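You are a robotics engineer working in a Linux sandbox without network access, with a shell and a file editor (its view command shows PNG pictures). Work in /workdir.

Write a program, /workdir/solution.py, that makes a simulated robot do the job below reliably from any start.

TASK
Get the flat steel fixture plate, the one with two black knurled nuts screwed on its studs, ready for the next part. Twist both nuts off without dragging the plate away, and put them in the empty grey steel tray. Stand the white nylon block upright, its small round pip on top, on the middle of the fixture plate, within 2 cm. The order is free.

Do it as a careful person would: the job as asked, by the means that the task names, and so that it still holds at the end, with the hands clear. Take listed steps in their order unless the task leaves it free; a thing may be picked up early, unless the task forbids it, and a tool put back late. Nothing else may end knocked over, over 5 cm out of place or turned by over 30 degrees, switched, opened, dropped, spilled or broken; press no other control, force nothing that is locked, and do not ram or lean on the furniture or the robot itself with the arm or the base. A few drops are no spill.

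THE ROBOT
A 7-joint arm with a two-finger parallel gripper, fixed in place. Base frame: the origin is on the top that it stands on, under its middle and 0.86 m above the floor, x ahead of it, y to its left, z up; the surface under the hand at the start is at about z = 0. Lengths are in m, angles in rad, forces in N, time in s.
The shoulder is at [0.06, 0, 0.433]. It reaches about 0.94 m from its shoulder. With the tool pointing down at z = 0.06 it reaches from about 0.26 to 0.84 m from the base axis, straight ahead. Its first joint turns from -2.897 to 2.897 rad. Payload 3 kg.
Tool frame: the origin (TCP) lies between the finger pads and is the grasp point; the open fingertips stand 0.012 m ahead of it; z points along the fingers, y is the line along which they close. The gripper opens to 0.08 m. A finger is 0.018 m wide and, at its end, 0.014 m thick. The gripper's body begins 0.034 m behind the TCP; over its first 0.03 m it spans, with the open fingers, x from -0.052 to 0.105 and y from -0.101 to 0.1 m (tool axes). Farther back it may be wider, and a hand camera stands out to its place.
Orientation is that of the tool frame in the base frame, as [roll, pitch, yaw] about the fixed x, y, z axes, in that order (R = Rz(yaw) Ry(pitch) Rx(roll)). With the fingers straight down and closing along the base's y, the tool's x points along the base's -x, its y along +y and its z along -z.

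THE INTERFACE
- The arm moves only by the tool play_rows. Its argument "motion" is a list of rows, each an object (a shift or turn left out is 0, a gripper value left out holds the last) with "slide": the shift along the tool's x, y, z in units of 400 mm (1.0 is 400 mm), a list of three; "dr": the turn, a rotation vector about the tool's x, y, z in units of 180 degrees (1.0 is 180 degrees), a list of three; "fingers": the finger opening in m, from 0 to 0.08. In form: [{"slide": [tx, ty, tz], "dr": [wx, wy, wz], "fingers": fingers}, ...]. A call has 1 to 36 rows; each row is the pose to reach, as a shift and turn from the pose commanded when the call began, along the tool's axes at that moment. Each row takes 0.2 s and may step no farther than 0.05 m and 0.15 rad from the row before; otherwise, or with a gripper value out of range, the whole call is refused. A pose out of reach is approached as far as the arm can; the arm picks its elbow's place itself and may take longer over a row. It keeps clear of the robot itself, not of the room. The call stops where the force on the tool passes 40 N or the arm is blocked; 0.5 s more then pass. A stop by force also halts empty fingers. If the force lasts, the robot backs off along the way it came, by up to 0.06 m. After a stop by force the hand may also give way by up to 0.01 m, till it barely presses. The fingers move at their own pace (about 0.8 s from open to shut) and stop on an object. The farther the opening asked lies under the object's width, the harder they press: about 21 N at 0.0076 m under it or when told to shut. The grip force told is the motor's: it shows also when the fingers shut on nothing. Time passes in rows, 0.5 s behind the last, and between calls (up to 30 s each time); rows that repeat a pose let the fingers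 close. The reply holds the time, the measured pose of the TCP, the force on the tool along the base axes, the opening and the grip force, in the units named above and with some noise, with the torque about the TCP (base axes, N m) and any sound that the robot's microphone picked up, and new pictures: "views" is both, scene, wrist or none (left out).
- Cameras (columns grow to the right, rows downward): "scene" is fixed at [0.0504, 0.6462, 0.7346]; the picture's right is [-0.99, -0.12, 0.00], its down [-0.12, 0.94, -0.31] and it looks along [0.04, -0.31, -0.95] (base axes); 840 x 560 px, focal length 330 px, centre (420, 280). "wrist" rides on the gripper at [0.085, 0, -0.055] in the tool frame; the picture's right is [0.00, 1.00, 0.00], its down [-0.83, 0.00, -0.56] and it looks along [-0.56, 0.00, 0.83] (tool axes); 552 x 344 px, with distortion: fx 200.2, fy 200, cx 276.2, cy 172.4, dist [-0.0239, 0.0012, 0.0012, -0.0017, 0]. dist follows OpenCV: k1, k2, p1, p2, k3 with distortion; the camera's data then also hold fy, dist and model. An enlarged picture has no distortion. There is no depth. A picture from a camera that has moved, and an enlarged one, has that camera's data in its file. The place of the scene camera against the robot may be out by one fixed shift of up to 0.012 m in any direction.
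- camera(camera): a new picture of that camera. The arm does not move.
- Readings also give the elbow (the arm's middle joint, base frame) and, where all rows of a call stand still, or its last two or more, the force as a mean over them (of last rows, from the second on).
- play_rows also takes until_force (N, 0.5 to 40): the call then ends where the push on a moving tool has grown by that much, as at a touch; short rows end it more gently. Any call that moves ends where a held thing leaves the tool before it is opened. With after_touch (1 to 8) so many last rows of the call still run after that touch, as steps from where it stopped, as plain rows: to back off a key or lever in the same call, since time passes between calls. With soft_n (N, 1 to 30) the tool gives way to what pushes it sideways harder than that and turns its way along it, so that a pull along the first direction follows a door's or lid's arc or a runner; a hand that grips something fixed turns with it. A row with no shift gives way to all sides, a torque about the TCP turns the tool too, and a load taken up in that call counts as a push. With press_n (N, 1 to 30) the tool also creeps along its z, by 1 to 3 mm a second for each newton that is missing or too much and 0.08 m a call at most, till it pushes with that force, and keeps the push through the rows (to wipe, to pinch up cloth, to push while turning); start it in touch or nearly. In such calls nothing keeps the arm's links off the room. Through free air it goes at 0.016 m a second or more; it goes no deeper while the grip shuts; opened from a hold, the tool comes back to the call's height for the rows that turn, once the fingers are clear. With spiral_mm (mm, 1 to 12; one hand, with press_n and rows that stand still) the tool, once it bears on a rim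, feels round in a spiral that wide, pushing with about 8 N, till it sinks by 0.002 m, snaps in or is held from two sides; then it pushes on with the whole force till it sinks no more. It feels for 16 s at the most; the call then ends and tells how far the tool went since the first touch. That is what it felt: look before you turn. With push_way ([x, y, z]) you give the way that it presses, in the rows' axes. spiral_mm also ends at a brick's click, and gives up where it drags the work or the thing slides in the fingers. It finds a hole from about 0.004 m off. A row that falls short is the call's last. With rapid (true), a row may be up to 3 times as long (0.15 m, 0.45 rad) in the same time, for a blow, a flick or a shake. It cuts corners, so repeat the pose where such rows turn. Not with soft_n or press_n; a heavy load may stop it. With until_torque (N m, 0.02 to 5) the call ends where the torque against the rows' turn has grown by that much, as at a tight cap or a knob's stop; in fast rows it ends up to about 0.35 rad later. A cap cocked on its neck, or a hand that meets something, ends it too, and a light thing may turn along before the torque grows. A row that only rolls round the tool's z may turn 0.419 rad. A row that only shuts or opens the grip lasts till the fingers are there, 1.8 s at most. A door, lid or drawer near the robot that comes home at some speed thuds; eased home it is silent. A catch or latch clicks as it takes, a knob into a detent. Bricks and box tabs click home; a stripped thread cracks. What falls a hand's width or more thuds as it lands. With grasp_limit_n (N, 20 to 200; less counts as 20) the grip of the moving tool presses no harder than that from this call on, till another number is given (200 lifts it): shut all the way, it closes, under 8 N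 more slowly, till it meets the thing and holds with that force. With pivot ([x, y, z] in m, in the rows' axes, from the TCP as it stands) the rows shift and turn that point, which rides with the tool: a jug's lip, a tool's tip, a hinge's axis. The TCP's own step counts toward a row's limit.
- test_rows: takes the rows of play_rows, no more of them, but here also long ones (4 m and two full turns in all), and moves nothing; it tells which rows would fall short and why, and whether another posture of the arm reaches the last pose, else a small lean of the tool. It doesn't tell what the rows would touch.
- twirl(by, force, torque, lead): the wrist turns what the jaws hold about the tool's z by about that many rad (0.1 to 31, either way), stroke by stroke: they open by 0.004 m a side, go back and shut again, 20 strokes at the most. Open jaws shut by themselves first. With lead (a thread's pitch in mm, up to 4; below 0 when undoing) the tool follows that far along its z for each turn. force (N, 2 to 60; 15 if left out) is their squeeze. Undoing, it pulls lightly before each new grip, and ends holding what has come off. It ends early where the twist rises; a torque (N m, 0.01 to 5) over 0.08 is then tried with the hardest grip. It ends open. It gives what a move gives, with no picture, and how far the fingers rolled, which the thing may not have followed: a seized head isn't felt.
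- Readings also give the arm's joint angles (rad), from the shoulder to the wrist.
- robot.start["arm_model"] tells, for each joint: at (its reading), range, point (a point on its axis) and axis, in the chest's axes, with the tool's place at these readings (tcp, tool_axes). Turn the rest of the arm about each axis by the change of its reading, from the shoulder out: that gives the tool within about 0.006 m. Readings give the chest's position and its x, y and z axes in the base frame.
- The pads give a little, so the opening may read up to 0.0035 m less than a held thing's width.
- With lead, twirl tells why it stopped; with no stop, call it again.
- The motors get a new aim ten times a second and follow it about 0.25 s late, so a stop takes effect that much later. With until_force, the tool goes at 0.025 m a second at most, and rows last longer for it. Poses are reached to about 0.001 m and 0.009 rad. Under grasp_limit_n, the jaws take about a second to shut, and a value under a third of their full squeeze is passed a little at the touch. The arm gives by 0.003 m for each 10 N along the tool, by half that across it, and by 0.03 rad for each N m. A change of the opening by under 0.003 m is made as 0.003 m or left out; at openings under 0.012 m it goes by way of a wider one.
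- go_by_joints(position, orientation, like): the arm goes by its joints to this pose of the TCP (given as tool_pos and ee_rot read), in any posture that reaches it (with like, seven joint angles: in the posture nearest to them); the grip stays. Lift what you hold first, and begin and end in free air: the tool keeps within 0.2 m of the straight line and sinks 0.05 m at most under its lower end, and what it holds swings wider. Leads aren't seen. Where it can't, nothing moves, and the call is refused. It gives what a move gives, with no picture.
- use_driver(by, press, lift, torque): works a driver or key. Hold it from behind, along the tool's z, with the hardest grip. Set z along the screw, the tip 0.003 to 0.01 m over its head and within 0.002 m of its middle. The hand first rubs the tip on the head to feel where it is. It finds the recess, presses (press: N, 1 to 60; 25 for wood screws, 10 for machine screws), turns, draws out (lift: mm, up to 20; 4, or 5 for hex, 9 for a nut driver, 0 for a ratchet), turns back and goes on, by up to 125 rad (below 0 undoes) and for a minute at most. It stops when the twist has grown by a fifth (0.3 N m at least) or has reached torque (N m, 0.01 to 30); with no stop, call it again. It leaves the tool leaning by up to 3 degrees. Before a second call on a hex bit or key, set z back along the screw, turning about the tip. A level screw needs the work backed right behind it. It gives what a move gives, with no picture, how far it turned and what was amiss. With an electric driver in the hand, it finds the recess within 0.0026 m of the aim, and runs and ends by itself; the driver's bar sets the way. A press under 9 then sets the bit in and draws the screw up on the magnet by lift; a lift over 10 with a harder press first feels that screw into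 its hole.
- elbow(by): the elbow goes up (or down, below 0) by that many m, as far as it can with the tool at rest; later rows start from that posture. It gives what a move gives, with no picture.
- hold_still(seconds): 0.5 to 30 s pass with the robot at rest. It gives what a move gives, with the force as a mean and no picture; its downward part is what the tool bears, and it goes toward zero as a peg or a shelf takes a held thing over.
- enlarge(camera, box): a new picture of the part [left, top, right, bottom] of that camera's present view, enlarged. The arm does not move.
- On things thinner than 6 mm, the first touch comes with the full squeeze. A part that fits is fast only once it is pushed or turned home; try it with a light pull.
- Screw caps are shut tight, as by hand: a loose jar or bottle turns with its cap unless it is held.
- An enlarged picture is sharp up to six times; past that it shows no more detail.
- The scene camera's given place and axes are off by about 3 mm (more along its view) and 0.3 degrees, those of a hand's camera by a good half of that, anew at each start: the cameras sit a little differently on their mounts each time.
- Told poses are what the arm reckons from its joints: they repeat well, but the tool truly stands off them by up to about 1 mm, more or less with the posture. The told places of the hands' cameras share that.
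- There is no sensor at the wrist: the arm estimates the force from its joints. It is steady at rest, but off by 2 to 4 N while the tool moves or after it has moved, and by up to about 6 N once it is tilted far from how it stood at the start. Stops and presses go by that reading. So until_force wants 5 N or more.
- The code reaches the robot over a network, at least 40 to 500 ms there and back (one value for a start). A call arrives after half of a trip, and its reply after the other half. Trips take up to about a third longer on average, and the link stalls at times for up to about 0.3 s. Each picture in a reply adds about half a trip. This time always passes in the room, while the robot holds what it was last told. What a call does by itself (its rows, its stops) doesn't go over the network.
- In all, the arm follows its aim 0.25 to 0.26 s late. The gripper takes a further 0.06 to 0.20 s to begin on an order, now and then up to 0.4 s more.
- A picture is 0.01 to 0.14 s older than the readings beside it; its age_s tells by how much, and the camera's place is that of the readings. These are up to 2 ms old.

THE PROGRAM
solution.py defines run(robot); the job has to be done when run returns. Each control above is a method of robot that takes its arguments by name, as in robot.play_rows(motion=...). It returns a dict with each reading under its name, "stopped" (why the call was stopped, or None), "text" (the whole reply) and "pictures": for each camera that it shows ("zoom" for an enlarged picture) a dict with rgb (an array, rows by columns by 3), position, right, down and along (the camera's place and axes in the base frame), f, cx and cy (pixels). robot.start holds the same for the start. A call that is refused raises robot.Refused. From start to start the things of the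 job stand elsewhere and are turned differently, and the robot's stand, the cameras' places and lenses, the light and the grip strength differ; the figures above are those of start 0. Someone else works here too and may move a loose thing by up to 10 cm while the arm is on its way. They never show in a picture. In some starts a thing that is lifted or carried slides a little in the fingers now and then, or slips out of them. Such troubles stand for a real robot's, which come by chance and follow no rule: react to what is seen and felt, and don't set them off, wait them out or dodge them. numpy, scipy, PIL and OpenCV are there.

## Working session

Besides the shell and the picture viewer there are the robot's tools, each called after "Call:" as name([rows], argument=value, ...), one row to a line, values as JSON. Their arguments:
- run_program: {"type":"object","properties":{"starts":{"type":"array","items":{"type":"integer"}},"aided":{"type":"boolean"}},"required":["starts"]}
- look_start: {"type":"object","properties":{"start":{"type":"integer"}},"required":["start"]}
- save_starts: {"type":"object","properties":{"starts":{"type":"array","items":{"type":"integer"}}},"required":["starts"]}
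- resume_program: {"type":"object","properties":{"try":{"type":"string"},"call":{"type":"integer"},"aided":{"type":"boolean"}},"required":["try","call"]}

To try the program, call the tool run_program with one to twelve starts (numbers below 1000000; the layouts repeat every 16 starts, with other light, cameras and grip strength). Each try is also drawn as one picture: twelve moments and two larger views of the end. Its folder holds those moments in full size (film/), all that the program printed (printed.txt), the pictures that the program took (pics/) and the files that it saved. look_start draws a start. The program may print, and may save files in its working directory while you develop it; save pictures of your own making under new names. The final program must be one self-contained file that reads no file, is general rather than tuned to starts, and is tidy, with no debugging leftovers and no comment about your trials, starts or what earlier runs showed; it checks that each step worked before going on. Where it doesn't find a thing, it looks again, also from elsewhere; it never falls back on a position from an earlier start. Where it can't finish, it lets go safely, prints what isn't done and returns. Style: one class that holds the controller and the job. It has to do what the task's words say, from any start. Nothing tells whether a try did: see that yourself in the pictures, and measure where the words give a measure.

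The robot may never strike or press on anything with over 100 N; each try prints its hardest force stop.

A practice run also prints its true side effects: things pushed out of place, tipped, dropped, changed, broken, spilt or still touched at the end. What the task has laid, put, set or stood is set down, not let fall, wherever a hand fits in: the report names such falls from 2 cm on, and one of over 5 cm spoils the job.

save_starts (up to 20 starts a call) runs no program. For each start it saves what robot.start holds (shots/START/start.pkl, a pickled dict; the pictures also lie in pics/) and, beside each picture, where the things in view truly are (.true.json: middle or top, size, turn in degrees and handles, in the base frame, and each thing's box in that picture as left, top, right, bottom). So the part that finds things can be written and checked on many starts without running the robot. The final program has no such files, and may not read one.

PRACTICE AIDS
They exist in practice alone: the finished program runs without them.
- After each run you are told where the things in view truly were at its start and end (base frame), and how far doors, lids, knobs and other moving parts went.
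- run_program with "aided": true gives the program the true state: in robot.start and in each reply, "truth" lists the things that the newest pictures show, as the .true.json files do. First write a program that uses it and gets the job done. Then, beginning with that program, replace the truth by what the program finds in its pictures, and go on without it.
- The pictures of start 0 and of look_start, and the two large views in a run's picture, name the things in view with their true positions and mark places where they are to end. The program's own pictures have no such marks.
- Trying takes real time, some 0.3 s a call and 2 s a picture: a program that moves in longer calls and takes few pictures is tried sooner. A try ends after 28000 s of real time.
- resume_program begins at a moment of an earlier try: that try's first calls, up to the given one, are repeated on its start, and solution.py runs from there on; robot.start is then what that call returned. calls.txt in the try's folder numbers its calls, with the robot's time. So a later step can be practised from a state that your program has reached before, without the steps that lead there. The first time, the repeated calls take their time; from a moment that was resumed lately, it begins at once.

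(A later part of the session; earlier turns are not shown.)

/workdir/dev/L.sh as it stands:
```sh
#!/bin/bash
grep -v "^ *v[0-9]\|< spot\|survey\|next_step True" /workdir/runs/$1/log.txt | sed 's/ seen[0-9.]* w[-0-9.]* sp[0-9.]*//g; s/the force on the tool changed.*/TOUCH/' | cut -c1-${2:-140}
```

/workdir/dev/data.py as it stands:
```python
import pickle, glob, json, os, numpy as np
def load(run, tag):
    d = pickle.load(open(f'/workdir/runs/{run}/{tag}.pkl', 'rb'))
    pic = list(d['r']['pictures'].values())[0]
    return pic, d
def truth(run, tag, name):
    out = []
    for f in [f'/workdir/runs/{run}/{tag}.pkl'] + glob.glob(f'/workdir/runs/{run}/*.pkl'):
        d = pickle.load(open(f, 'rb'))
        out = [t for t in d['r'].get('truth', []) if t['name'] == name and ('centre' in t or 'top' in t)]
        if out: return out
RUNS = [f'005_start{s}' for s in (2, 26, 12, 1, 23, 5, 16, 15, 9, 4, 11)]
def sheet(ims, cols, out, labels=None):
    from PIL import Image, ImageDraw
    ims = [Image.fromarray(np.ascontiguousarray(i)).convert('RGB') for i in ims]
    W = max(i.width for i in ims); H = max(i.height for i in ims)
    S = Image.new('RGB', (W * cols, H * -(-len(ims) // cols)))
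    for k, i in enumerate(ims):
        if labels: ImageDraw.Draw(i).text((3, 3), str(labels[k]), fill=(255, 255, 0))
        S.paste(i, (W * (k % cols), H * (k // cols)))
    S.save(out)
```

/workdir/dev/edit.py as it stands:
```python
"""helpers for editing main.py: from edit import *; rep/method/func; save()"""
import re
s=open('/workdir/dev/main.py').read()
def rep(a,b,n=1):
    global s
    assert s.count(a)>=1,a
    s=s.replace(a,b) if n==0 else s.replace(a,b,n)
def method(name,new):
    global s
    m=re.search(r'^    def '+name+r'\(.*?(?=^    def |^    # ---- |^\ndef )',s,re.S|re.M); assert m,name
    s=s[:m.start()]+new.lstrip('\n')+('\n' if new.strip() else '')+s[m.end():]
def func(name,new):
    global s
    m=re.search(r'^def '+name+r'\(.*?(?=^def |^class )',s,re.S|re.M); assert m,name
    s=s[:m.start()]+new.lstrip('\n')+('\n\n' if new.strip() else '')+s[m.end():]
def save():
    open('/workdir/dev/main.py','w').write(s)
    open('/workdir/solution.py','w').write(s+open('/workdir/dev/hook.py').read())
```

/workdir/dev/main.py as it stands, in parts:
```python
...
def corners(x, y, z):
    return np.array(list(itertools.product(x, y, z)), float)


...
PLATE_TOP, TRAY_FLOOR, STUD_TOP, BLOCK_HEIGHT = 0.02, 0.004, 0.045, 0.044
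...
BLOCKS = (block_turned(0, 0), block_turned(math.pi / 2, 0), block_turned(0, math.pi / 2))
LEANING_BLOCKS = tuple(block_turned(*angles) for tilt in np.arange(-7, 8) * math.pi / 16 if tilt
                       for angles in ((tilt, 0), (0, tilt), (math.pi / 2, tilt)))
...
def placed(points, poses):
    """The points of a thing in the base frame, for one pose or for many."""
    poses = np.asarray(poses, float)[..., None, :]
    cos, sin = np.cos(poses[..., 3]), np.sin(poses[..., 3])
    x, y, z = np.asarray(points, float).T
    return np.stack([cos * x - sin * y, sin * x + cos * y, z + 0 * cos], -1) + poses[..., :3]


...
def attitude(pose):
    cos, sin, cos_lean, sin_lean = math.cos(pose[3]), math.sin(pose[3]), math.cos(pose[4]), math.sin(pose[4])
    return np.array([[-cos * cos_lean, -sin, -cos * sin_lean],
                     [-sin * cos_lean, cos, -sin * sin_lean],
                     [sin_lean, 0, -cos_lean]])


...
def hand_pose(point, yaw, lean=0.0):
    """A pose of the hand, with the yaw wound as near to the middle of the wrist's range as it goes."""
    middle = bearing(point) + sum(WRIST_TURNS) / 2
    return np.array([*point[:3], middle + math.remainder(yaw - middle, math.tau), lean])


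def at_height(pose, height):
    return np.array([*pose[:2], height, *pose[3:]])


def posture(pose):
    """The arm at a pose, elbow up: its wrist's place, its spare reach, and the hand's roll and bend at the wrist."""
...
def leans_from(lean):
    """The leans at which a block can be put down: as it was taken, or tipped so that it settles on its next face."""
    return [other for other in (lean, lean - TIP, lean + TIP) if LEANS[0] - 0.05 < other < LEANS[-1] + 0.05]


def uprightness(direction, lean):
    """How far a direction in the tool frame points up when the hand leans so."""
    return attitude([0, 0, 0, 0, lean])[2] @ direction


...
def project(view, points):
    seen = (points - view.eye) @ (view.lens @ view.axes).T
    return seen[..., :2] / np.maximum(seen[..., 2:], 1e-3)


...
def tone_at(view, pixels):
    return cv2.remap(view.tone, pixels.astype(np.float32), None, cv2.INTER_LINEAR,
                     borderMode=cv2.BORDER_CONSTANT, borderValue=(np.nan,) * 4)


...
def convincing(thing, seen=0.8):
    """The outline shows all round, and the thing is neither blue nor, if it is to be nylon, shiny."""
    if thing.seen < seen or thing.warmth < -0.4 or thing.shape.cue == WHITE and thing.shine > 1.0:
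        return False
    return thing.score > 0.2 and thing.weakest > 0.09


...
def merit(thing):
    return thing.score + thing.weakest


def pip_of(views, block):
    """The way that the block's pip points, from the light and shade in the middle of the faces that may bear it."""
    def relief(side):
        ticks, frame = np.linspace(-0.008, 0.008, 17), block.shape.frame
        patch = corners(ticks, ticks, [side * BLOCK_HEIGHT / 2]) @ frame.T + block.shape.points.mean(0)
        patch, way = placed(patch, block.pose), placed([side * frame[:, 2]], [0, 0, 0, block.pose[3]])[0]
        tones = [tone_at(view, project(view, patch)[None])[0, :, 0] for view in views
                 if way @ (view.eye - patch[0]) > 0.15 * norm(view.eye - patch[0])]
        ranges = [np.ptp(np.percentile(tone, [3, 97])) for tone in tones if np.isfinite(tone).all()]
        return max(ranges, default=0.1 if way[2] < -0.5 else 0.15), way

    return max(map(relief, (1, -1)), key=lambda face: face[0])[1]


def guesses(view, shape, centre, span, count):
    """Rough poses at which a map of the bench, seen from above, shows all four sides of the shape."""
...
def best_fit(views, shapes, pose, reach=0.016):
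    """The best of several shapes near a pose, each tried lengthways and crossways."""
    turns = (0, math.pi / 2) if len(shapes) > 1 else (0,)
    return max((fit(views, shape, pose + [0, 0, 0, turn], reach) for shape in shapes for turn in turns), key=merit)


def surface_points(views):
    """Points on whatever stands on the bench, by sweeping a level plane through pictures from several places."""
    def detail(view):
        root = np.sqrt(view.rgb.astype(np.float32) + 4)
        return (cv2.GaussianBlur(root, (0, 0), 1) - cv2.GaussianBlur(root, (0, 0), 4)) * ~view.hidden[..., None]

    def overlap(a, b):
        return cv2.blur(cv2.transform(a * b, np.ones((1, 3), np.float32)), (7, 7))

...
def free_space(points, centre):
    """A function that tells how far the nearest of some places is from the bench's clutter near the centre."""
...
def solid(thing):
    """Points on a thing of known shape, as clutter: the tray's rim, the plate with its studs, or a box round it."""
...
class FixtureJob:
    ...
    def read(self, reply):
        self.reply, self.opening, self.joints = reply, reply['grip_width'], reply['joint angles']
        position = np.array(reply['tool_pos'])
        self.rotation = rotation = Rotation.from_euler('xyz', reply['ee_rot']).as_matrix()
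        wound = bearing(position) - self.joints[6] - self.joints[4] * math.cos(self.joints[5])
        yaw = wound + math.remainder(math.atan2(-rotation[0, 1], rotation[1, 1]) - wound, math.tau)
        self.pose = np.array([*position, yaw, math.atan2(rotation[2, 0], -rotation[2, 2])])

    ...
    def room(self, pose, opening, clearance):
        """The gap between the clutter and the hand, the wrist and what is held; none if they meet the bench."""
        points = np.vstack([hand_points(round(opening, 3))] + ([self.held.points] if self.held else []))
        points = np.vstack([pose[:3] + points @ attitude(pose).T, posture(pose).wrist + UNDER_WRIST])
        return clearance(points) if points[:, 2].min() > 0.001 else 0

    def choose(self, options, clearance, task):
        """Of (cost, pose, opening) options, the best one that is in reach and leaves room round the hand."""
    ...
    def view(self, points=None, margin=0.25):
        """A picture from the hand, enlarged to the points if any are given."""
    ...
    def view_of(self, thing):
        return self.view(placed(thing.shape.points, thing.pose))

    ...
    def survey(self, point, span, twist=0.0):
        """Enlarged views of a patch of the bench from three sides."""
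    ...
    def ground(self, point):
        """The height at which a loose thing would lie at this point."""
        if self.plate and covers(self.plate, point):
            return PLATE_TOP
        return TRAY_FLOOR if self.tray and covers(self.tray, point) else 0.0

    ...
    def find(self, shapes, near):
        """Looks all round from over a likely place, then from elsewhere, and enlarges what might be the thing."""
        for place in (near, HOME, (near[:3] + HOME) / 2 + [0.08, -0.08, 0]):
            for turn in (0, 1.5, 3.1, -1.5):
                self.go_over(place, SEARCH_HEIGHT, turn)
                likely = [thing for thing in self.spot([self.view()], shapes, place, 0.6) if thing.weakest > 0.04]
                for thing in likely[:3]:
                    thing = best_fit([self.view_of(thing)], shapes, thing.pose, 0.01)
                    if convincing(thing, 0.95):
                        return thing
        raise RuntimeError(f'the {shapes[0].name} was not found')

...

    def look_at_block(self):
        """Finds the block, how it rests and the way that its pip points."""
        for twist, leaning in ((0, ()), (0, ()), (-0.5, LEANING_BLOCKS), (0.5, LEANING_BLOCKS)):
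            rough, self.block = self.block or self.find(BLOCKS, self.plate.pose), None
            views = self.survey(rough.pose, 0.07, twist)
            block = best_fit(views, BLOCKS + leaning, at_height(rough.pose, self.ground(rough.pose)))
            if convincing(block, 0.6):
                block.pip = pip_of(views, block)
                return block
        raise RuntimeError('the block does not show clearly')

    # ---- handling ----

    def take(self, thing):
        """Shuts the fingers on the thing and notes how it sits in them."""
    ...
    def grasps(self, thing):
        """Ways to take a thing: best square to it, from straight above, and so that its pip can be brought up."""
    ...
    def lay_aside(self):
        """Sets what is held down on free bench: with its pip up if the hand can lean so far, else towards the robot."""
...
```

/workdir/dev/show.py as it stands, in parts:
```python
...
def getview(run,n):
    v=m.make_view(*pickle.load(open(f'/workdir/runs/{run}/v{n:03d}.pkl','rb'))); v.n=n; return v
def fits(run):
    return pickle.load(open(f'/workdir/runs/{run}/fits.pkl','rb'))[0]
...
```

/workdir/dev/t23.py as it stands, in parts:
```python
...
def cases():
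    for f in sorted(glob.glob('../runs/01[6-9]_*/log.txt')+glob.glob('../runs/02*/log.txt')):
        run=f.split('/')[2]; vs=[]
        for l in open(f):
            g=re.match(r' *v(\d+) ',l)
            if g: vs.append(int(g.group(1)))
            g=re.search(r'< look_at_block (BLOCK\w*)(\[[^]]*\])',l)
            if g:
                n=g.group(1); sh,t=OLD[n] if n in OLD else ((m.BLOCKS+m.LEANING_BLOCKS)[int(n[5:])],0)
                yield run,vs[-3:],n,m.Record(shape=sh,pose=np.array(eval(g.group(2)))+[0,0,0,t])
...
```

```bash
cd /workdir/dev; cat > e22.py <<'E'
from edit import *
func('pip_of','''
def pip_of(views, block):
    """The way that the block's pip points, from the light and shade in the middle of the faces that may bear it."""
    def relief(side):
        ticks, frame = np.linspace(-0.008, 0.008, 17), block.shape.frame
        patch = corners(ticks, ticks, [side * BLOCK_HEIGHT / 2])
        points = placed(patch @ frame.T + block.shape.points.mean(0), block.pose)
        way = placed([side * frame[:, 2]], [0, 0, 0, block.pose[3]])[0]
        tones = [tone_at(view, project(view, points)[None])[0, :, 0] for view in views
                 if way @ (view.eye - points[0]) > 0.15 * norm(view.eye - points[0])]
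        bumps = [tone - patch @ np.linalg.pinv(patch) @ tone for tone in tones if np.isfinite(tone).all()]
        return max((np.ptp(np.percentile(bump, [3, 97])) for bump in bumps), default=0.1), way

    return max(map(relief, (1, -1)), key=lambda face: face[0])[1]
''')
rep('''def surface_points(views):''','''def close_fit(views, shapes, pose, reach=0.016):
    """The best fit on close pictures; a block that lies well on none of its faces is tried leaning, too."""
    thing = best_fit(views, shapes, pose, reach)
    if shapes is BLOCKS and merit(thing) < 1:
        leaning = best_fit(views, LEANING_BLOCKS, pose, reach)
        if merit(leaning) > max(merit(thing), 0.4) + 0.2:
            return leaning
    return thing


def surface_points(views):''')
rep("thing = best_fit([self.view_of(thing)], shapes, thing.pose, 0.01)","thing = close_fit([self.view_of(thing)], shapes, thing.pose, 0.01)")
method('look_at_block','''
    def look_at_block(self):
        """Finds the block, how it rests and the way that its pip points."""
        for twist in (0, 0, -0.5, 0.5):
            rough, self.block = self.block or self.find(BLOCKS, self.plate.pose), None
            views = self.survey(rough.pose, 0.07, twist)
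            block = close_fit(views, BLOCKS, at_height(rough.pose, self.ground(rough.pose)))
            if convincing(block, 0.6):
                block.pip = pip_of(views, block)
                return block
        raise RuntimeError('the block does not show clearly')
''')
save()
E
python e22.py; cat > t25.py <<'E'
import numpy as np, main as m
from t23 import cases
from show import getview
from multiprocessing import Pool
def one(c):
    run,vs,n,b=c; views=[getview(run,k) for k in vs]
    f=m.close_fit(views,m.BLOCKS,b.pose+[.003,-.002,0,.1]); i=[s is f.shape for s in m.BLOCKS+m.LEANING_BLOCKS].index(True)
    return run,n,i,round(float(m.merit(f)),2),m.pip_of(views,f).round(2).tolist()
with Pool(6) as p: R=p.map(one,list(cases()))
print(len(R),'upright',sum(r[2]==0 and r[4][2]>.99 for r in R))
for r in R:
    if not (r[1] in('BLOCK','BLOCK0') and r[2]==0 and r[4][2]>.99): print(r)
E
OMP_NUM_THREADS=1 timeout 550 python t25.py
cat > t9.py <<'E'
import sys,math,time,pickle,numpy as np
import main as m
from show import *
np.set_printoptions(precision=3,suppress=True)
def job_for(run,vs,shape,pose,pip=m.UP,plate=(.438,.438),tray=(.615,.615),home=None,yaw=.785):
    job=m.FixtureJob.__new__(m.FixtureJob); job.held=None; job.blocked=[]
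    job.plate=m.Record(shape=m.PLATE,pose=np.array([*plate,0,yaw])); job.tray=m.Record(shape=m.TRAY,pose=np.array([*tray,0,yaw]))
    pts=m.surface_points([getview(run,n) for n in vs]); pose=np.array(pose)
    local=m.placed(pts-pose[:3],[0,0,0,-pose[3]]); pts=pts[np.any(np.abs(local[:,:2])>shape.points[:,:2].max(0)+.013,1)]
    job.clearance=m.free_space(np.vstack([pts,m.solid(job.plate),m.solid(job.tray)]),pose)
    t=time.time(); th=m.Record(shape=shape,pose=pose,pip=np.array(pip,float))
    ps=lambda g:(lambda a:f'spare {a.spare:.3f} roll {a.roll:.2f} bend {a.bend:.2f}')(m.posture(g))
    g,o=job.choose(job.grasps(th),job.clearance,'x'); print(run,g,round(o,3),'skew',round(math.remainder(g[3]-pose[3],math.pi/2),2),'room',round(job.room(g,o,job.clearance),4),ps(g),round(time.time()-t,1),'s')
    if th.pip[2]<.99:
        job.pose=g; job.rotation=m.attitude(g); job.opening=.03; job.grip=lambda w:None; job.take(th); job.block_home=None if home is None else np.array([*home,0])
        job.carry=lambda goal: print('  aside',goal,'pip',m.attitude(goal)@job.held.pip,ps(goal)); job.set_down=lambda g:True; job.lay_aside()
    return job
if __name__=='__main__':
    sh=(m.BLOCKS+m.LEANING_BLOCKS)[27]; p=[0.4032, 0.7059, 0.0, 3.9381]
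    job_for('022_start5008',range(34,39),sh,p,m.placed([-sh.frame[:,2]],[0,0,0,p[3]])[0],(.401,.401),(.58,.58),(.387,.699))
E
python t9.py
```

```text
118 upright 104
('018_start257', 'BLOCK_ON_SIDE', 1, 1.46, [0.8, 0.6, 0.0])
('018_start262', 'BLOCK_ON_SIDE', 1, 1.51, [-0.01, 1.0, 0.0])
('018_start262', 'BLOCK_ON_SIDE', 1, 1.44, [-0.5, -0.87, -0.0])
('018_start263', 'BLOCK_ON_SIDE', 1, 1.52, [0.98, 0.21, 0.0])
('018_start263', 'BLOCK_ON_SIDE', 1, 1.48, [0.98, 0.22, 0.0])
('018_start263', 'BLOCK_ON_SIDE', 1, 1.51, [0.98, 0.22, 0.0])
('018_start263', 'BLOCK_ON_SIDE', 1, 1.53, [0.98, 0.21, 0.0])
('018_start263', 'BLOCK_ON_SIDE', 1, 1.52, [0.98, 0.21, 0.0])
('018_start263', 'BLOCK_ON_SIDE', 1, 1.52, [0.98, 0.21, 0.0])
('018_start263', 'BLOCK_ON_SIDE', 1, 1.51, [0.98, 0.22, 0.0])
('018_start263', 'BLOCK_ON_SIDE', 1, 1.49, [0.98, 0.22, 0.0])
('018_start263', 'BLOCK_ON_SIDE', 1, 1.52, [0.98, 0.21, 0.0])
('018_start263', 'BLOCK_ON_SIDE', 1, 1.51, [0.98, 0.22, -0.0])
('022_start5008', 'BLOCK27', 27, 1.52, [0.28, -0.26, -0.92])
022_start5008 [ 0.403  0.706  0.032  2.367 -0.4  ] 0.074 skew -0.0 room 0.0154 spare 0.010 roll 1.50 bend 0.65 0.0 s
  aside [0.402 0.575 0.021 2.618 0.9  ] pip [ 0.86  -0.496  0.122] spare 0.064 roll 1.15 bend 0.33
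```

Call:
resume_program(try="021_start5008", call=271)

```text
start 5008: the program ran to its end; ended at 965 s after 219 calls; force stops 0; side effects: none; picture: runs/023_start5008/film.png
truly, at the start (base frame, m): fixture plate middle [0.403, 0.403, 0.023], turned 45.0 degrees; arbor tray top [0.58, 0.58, 0.004], turned 45.0 degrees; nylon blank middle [0.387, 0.699, 0.022], turned 45.0 degrees; knurled nut middle [0.375, 0.375, 0.038], turned 45.0 degrees; knurled nut middle [0.431, 0.431, 0.038], turned 45.0 degrees
truly, at the end (base frame, m): fixture plate middle [0.401, 0.401, 0.023], turned 45.0 degrees; arbor tray top [0.58, 0.58, 0.004], turned 45.0 degrees; nylon blank middle [0.401, 0.402, 0.042], turned -45.0 degrees; nylon pip middle [0.401, 0.402, 0.064], slid to 0.0 (shut 0.0, open 0.005); front bush middle [0.156, 0.41, 0.027], slid to 0.0 (shut 0.0, open 0.016); steel link middle [0.167, 0.421, 0.011], turned 45.0 degrees; knurled nut middle [0.53, 0.529, 0.014], turned -162.0 degrees; knurled nut middle [0.563, 0.561, 0.014], turned -123.0 degrees; collet nut middle [0.318, 0.715, 0.083], turned 45.0 degrees; rear bush middle [0.092, 0.474, 0.027], slid to 0.0 (shut 0.0, open 0.016); collet middle [0.318, 0.715, 0.072], turned 65.0 degrees; steel link middle [0.103, 0.485, 0.011], turned 45.0 degrees; arbor tray middle [0.58, 0.58, 0.02], turned 45.0 degrees; collet chuck middle [0.318, 0.715, 0.042], turned 45.0 degrees; collet middle [0.12, 0.636, 0.024], turned 45.0 degrees; press ram middle [-0.014, 0.368, 0.243], slid to 0.0 (shut 0.0, open 0.06)
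truly, parts that move: brass pip slides from 0 (shut) to 5 (open) mm: 0 at the start, 0 to 0 on the way, 0 at the end; gauge needle turns from 0 (shut) to 360 (open) degrees: -0.1 at the start, -0.1 to -0.1 on the way, -0.1 at the end; front bush slides from 0 (shut) to 16 (open) mm: 0 at the start, 0 to 0 on the way, 0 at the end; rear bush slides from 0 (shut) to 16 (open) mm: 0 at the start, 0 to 0 on the way, 0 at the end; press ram slides from 0 (shut) to 60 (open) mm: 0 at the start, 0 to 0 on the way, 0 at the end; press lever turns from 0 (shut) to 150 (open) degrees: 0 at the start, 0 to 0 on the way, 0 at the end; aluminium pip slides from 0 (shut) to 5 (open) mm: -0 at the start, -0 to -0 on the way, -0 at the end; gauge plunger slides from 0 (shut) to 10 (open) mm: -0 at the start, -0 to -0 on the way, -0 at the end
Setback: the nylon block could not be set down.
Setback: the nylon block is no longer where it was.
Done: both nuts lie in the tray and the block stands on the middle of the plate.
```

```bash
cd /workdir/dev; grep -v "spot" ../runs/018_start263/log.txt | sed -n '/TOPPLE/,$p' | sed -n 1,26p | cut -c1-150; ./L.sh 023_start5008 150 | grep -v "look_again\|nuts_" | sed -n '7,70p'
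```

```text
TOPPLE [0, 1, 0]
> get_clear [] t 89.1
 > unwind [] t 91.5
> take_next [] t 91.5
 > look_at_block [] t 91.5
  > find [[rec; rec; rec]; [0.4354, 0.4379, 0.0, 0.7865]] t 91.5
   > unwind [] t 98.9
     v17 [0.4349, 0.4384, 0.33, 0.8626, -0.003]
     v18 [0.4349, 0.4384, 0.33, 0.8626, -0.003]
  < find BLOCK_ON_SIDE[0.5479, 0.7092, 0.0, 0.1982] s0.74/0.48 seen1.00 w0.05 sp0.86
  > survey [[0.5479, 0.7092, 0.0, 0.1982]; 0.0700] t 101.0
   > unwind [] t 105.9
     v19 [0.4597, 0.6577, 0.2011, -0.3386, 0.003]
   > unwind [] t 110.7
     v20 [0.5217, 0.6122, 0.1999, 1.7736, -0.005]
   > unwind [] t 115.5
     v21 [0.5044, 0.6279, 0.1999, 3.8696, -0.005]
  < survey [rec; rec; rec]
 < look_at_block BLOCK_ON_SIDE[0.5481, 0.7097, 0.0, 0.2169] s0.82/0.70 seen0.98 w0.04 sp0.11 pip[1.0, 0.2, 0.0]
 > pick_up [BLOCK_ON_SIDE[0.5481, 0.7097, 0.0, 0.2169] s0.82/0.70 seen0.98 w0.04 sp0.11 pip[1.0, 0.2, 0.0]] t 115.5
  > scan [BLOCK_ON_SIDE[0.5481, 0.7097, 0.0, 0.2169] s0.82/0.70 seen0.98 w0.04 sp0.11 pip[1.0, 0.2, 0.0]] t 115.5
   > unwind [] t 122.6
     v22 [0.4691, 0.5941, 0.25, 0.9726, 0.0]
     v23 [0.509, 0.5662, 0.2497, 0.9646, 0.003]
     v24 [0.4975, 0.6353, 0.2492, 0.9656, 0.005]
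     v25 [0.4273, 0.6222, 0.2508, 0.9716, 0.0]
 < find TRAY[0.579, 0.5811, 0.0, 0.7904] s0.42/0.20
 > look_at_block [] t 611.6
  > find [[rec; rec; rec]; [0.4015, 0.4008, 0.0, 0.7943]] t 611.6
  < find BLOCK18[0.4024, 0.707, 0.0, 0.8083] s0.83/0.71
 < look_at_block BLOCK18[0.403, 0.7056, 0.0, 0.8083] s0.79/0.59 pip[0.3, -0.3, -0.9]
 > pick_up [BLOCK18[0.403, 0.7056, 0.0, 0.8083] s0.79/0.59 pip[0.3, -0.3, -0.9]] t 630.6
  > scan [BLOCK18[0.403, 0.7056, 0.0, 0.8083] s0.79/0.59 pip[0.3, -0.3, -0.9]] t 630.6
  < scan BLOCK18[0.4027, 0.7058, 0.0, 0.8083] pip[0.3, -0.3, -0.9]
  < choose [[0.4027, 0.7058, 0.0321, 2.3791, -0.4]; 0.0740]
  < still_there BLOCK18[0.4035, 0.7044, 0.0, 0.8083] s0.68/0.27
  > take [BLOCK18[0.4035, 0.7044, 0.0, 0.8083] pip[0.3, -0.3, -0.9]] t 660.6
  < lifts_free True
> lay_aside [] t 665.0
 < choose [[0.4026, 0.5743, 0.0218, 2.618, 0.909]; 0.0599]
 > carry [[0.4026, 0.5743, 0.0218, 2.618, 0.909]] t 665.0
 > set_down [[0.4026, 0.5743, 0.0218, 2.618, 0.909]] t 669.1
    STOP 675.1 [0.4037, 0.5756, 0.0457, 2.6205, 0.8872] w 0.0499 F [-0.1, -0.4, -2.7] stopped in row 5: TOUCH
    STOP 677.0 [0.4045, 0.5754, 0.0447, 2.6174, 0.883] w 0.0499 F [1.2, -1.3, -1.7] stopped in row 3: TOUCH
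 < set_down False
! lay_aside RuntimeError('the nylon block could not be set down')
> get_clear [] t 678.7
> lay_aside [] t 683.2
 < choose [[0.402, 0.5128, 0.0218, 2.0944, 0.909]; 0.0599]
 > carry [[0.402, 0.5128, 0.0218, 2.0944, 0.909]] t 683.2
 > set_down [[0.402, 0.5128, 0.0218, 2.0944, 0.909]] t 685.0
    STOP 692.6 [0.4022, 0.5131, 0.0203, 2.0988, 0.908] w 0.0499 F [-2.3, -2.1, -0.5] stopped in row 35: TOUCH
 < set_down True
> take_next [] t 695.7
 > look_at_block [] t 717.6
  > find [[rec; rec; rec]; [0.4013, 0.4006, 0.0, 0.7943]] t 717.6
  < find BLOCK1[0.404, 0.5102, 0.0, 3.6652] s0.74/0.56
 < look_at_block BLOCK1[0.404, 0.5094, 0.0, 3.6652] s0.79/0.66 pip[0.5, -0.9, -0.0]
 > pick_up [BLOCK1[0.404, 0.5094, 0.0, 3.6652] s0.79/0.66 pip[0.5, -0.9, -0.0]] t 733.9
  > scan [BLOCK1[0.404, 0.5094, 0.0, 3.6652] s0.79/0.66 pip[0.5, -0.9, -0.0]] t 733.9
  < scan BLOCK1[0.4042, 0.5098, 0.0, 3.6652] pip[0.5, -0.9, -0.0]
  < choose [[0.4086, 0.5022, 0.0204, 2.0944, -0.3]; 0.0740]
  < still_there None
 ! pick_up RuntimeError('the nylon block is no longer where it was')
! take_next RuntimeError('the nylon block is no longer where it was')
> get_clear [] t 755.9
> take_next [] t 760.1
 > look_at_block [] t 781.6
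  > find [[rec; rec; rec]; [0.401, 0.4003, 0.0, 0.7868]] t 781.6
  < find BLOCK1[0.4044, 0.5102, 0.0, 3.6652] s0.73/0.54
 < look_at_block BLOCK1[0.4046, 0.5093, 0.0, 3.6652] s0.80/0.66 pip[0.5, -0.9, -0.0]
 > pick_up [BLOCK1[0.4046, 0.5093, 0.0, 3.6652] s0.80/0.66 pip[0.5, -0.9, -0.0]] t 799.5
  > scan [BLOCK1[0.4046, 0.5093, 0.0, 3.6652] s0.80/0.66 pip[0.5, -0.9, -0.0]] t 799.5
  < scan BLOCK1[0.4042, 0.5099, 0.0, 3.6652] pip[0.5, -0.9, -0.0]
  < choose [[0.4086, 0.5023, 0.0204, 2.0944, -0.3]; 0.0740]
  < still_there BLOCK1[0.4042, 0.5099, 0.0, 3.6652] pip[0.5, -0.9, -0.0]
  > take [BLOCK1[0.4042, 0.5099, 0.0, 3.6652] pip[0.5, -0.9, -0.0]] t 830.2
  < lifts_free True
> lay_aside [] t 834.4
 < choose [[0.4086, 0.5024, 0.0372, 2.0944, 1.0]; 0.0599]
 > carry [[0.4086, 0.5024, 0.0372, 2.0944, 1.0]] t 834.4
 > set_down [[0.4086, 0.5024, 0.0372, 2.0944, 1.0]] t 838.3
    STOP 844.5 [0.408, 0.5016, 0.0343, 2.0956, 1.0] w 0.0499 F [-0.8, 0.1, 0.9] stopped in row 28: TOUCH
 < set_down True
> take_next [] t 847.6
 > look_at_block [] t 870.2
  > find [[rec; rec; rec]; [0.4012, 0.4007, 0.0, 0.7913]] t 870.2
  < find BLOCK0[0.404, 0.5096, 0.0, 0.5236] s0.72/0.53
 < look_at_block BLOCK0[0.404, 0.5091, 0.0, 0.5236] s0.79/0.65
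 > pick_up [BLOCK0[0.404, 0.5091, 0.0, 0.5236] s0.79/0.65] t 886.0
```

```bash
cd /workdir/dev; grep -B1 "still_there" ../runs/023_start5008/log.txt | grep " v" ; python - <<'E'
import pickle,re
F=pickle.load(open('../runs/023_start5008/fits.pkl','rb'))[0]
L=open('../runs/023_start5008/log.txt').read().split('\n')
ns=[int(re.search(r'v(\d+)',L[i-1]).group(1)) for i,l in enumerate(L) if 'still_there' in l]
for f in F:
    if len(f[0])==1 and f[0][0] in ns: print(f[0],f[1],f[2].round(4),*[round(float(x),2) for x in f[3:]])
open('/tmp/ns','w').write(' '.join(map(str,ns[:4])))
E
python show.py 023_start5008 $(cat /tmp/ns) 019_start243 51 67
```

```text
     v23 [0.4016, 0.7062, 0.0925, 2.38, -0.403]
     v39 [0.408, 0.5021, 0.0803, 2.0905, -0.302]
     v55 [0.4087, 0.5024, 0.0803, 2.0995, -0.3]
     v71 [0.4037, 0.5095, 0.0839, 2.0976, -0.001]
    v72 [0.4015, 0.4024, 0.0888, 0.7936, -0.005]
[23] BLOCK18 [0.4035 0.7044 0.     0.8083] 0.68 0.27 1.0 0.11 0.07
[39] BLOCK1 [0.4044 0.5085 0.     3.6652] 0.4 -0.11 1.0 0.07 0.84
[55] BLOCK1 [0.4044 0.5084 0.     3.6652] 0.4 -0.1 1.0 0.07 0.84
[71] BLOCK0 [0.4041 0.5086 0.     0.5236] 0.6 0.37 1.0 0.1 0.61
[72] PLATE [0.4002 0.4007 0.     0.7913] 0.61 0.46 0.64 0.06 1.2Traceback (most recent call last):
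  File "/workdir/dev/show.py", line 26, in <module>
    else: ims.append(picture(run,int(a))); lab.append(f'{run} v{a}')
                     ~~~~~~~^^^^^^^^^^^^
  File "/workdir/dev/show.py", line 20, in picture
    done.append((name,pose)); draw(img,v,((m.BLOCKS+m.LEANING_BLOCKS)[int(name[5:])] if name[:5]=='BLOCK' else getattr(m,name)),pose,(0,255,0) if w>.09 else (255,80,80),f'{name.replace("_ON_","")[:7]} {s:.2f}/{w:.2f}')
                                                                      ~~~^^^^^^^^^^
ValueError: invalid literal for int() with base 10: ''
```

View /workdir/view/a.png

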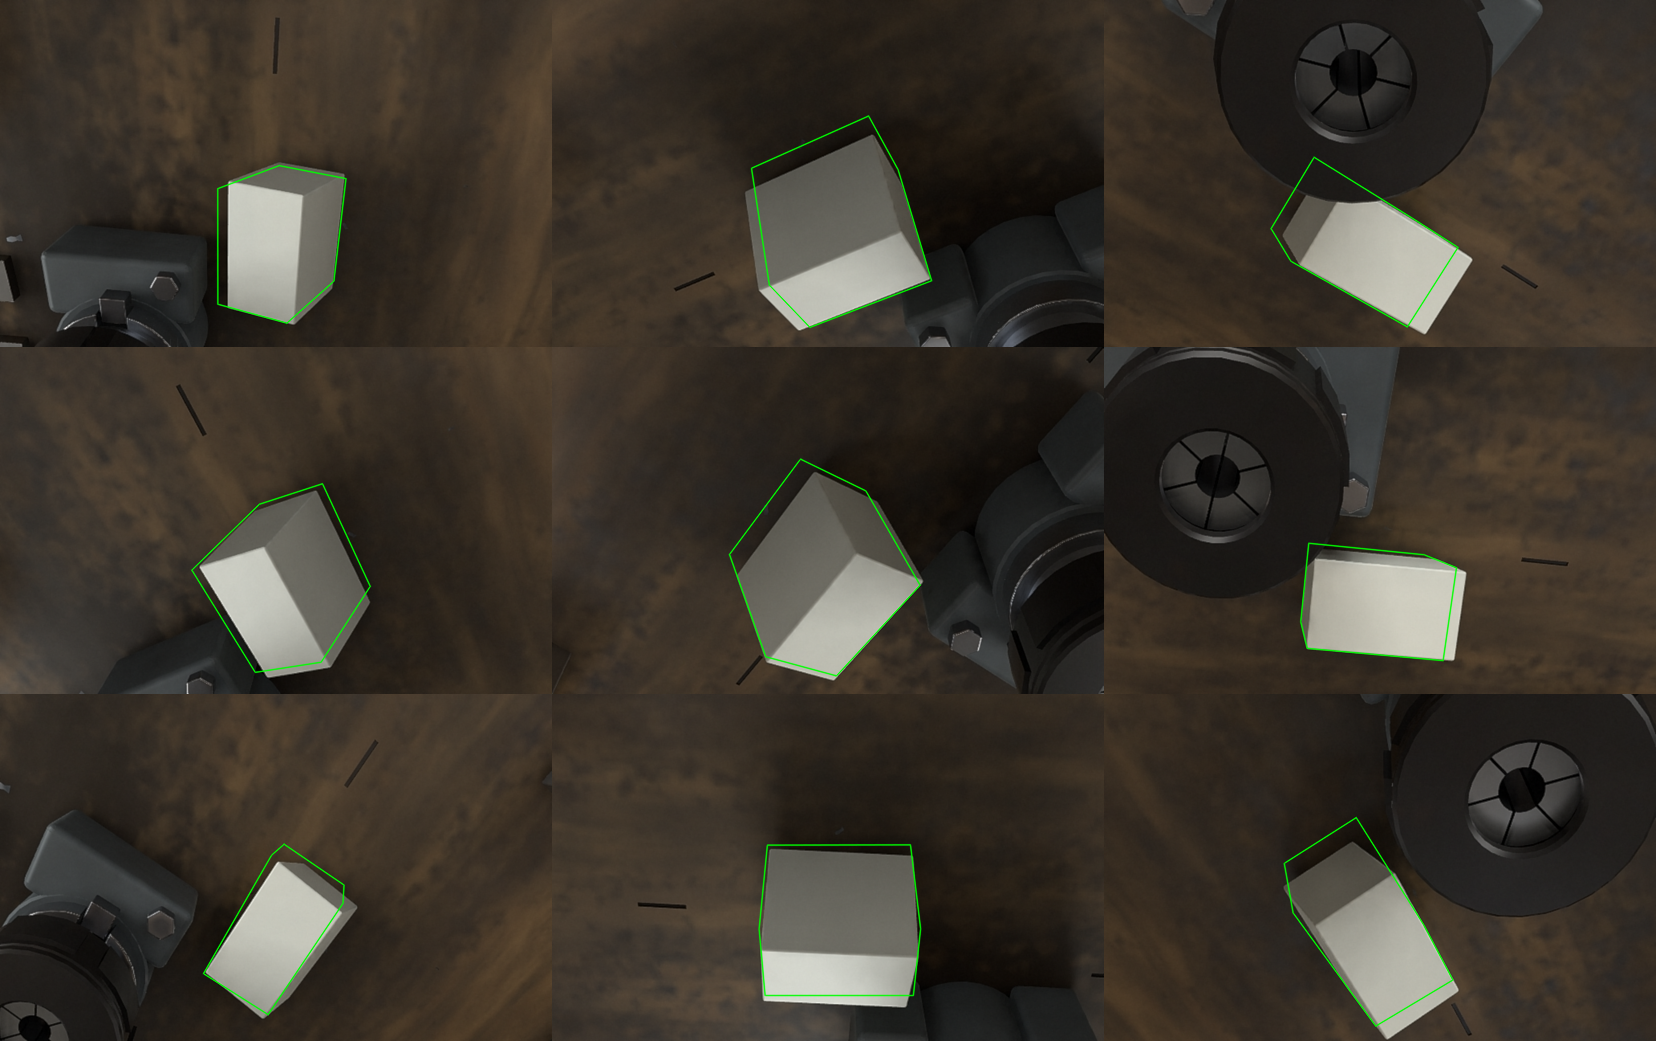

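```bash
cd /workdir/dev; sed -i 's/\[int(name\[5:\])\]/[int(name[5:] or 0)]/' show.py; python show.py 023_start5008 39 71 019_start243 51 && python - <<'E'
from PIL import Image
Image.open('/workdir/view/a.png').save('/workdir/view/c.png')
E
```

```text
(no output)
```

View /workdir/view/c.png

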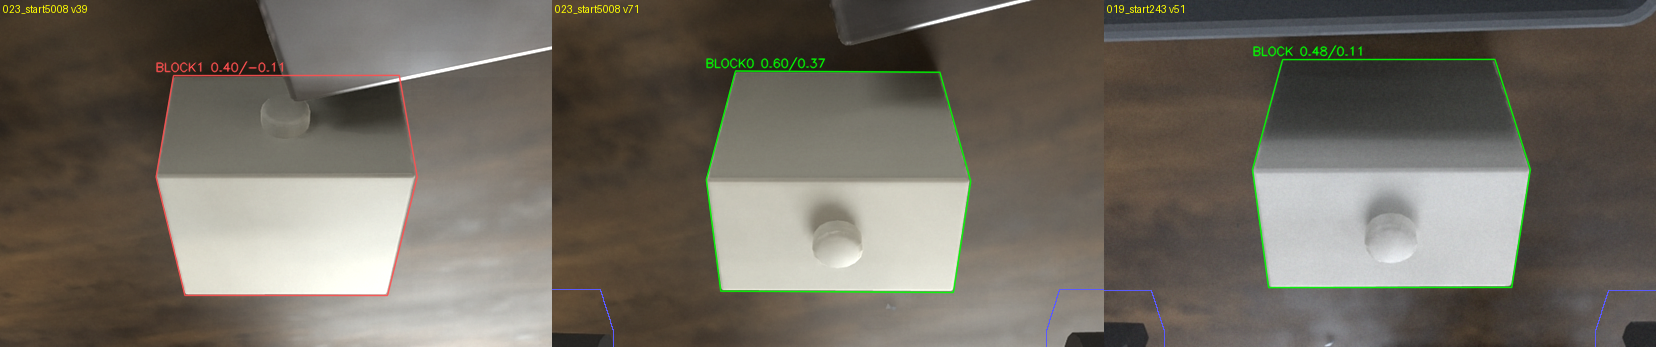

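```bash
cd /workdir/dev; cat > t26.py <<'E'
import re,itertools,math,numpy as np, main as m
from t9 import job_for
src=open('main.py').read()
def variant(ups):
    def grasps(self, thing):
        points, height = m.placed(thing.shape.points, thing.pose), thing.shape.points[:, 2].max()
        for quarter, skew in itertools.product(range(4), (0, -0.2, 0.2, -0.4, 0.4)):
            yaw = thing.pose[3] + quarter * math.pi / 2 + skew
            length, width, _ = np.ptp(points @ m.attitude([0, 0, 0, yaw, 0]), axis=0)
            for lean, up, aside in itertools.product(m.LEANS, np.array(ups)*height, (0,) if skew else (0, -0.2, 0.2)):
                point = m.placed([[aside * length, 0, max(0.015, height - 0.02) + up]], [*thing.pose[:3], yaw])[0]
                pose = m.hand_pose(point, yaw, lean)
                if ((points - point) @ m.attitude(pose)[:, 2]).min() > -0.031:
                    rise = max(m.uprightness(thing.pip @ m.attitude(pose), other) for other in m.leans_from(lean))
                    cost = 8 * (1 - rise) + 2 * abs(lean) + 15*(up/height)**2 + 3 * abs(aside) + 5 * abs(skew) + 10 * width
                    for play in (0.024, 0.012):
                        yield cost - 30 * play, pose, min(width + play, m.WIDE_OPEN)
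    return grasps
for ups in ((0,.18),(0,.18,.3),(0,.18,.42)):
    m.FixtureJob.grasps=variant(ups)
    try: job_for('018_start263',range(22,27),m.BLOCKS[1],[0.5481, 0.7097, 0.0, 0.2169+math.pi/2],[.98,.21,0],home=(.49,.718))
    except RuntimeError as e: print(ups,e)
E
python t26.py
```

```text
(0, 0.18) there is no room to x
(0, 0.18, 0.3) there is no room to x
(0, 0.18, 0.42) there is no room to x
```

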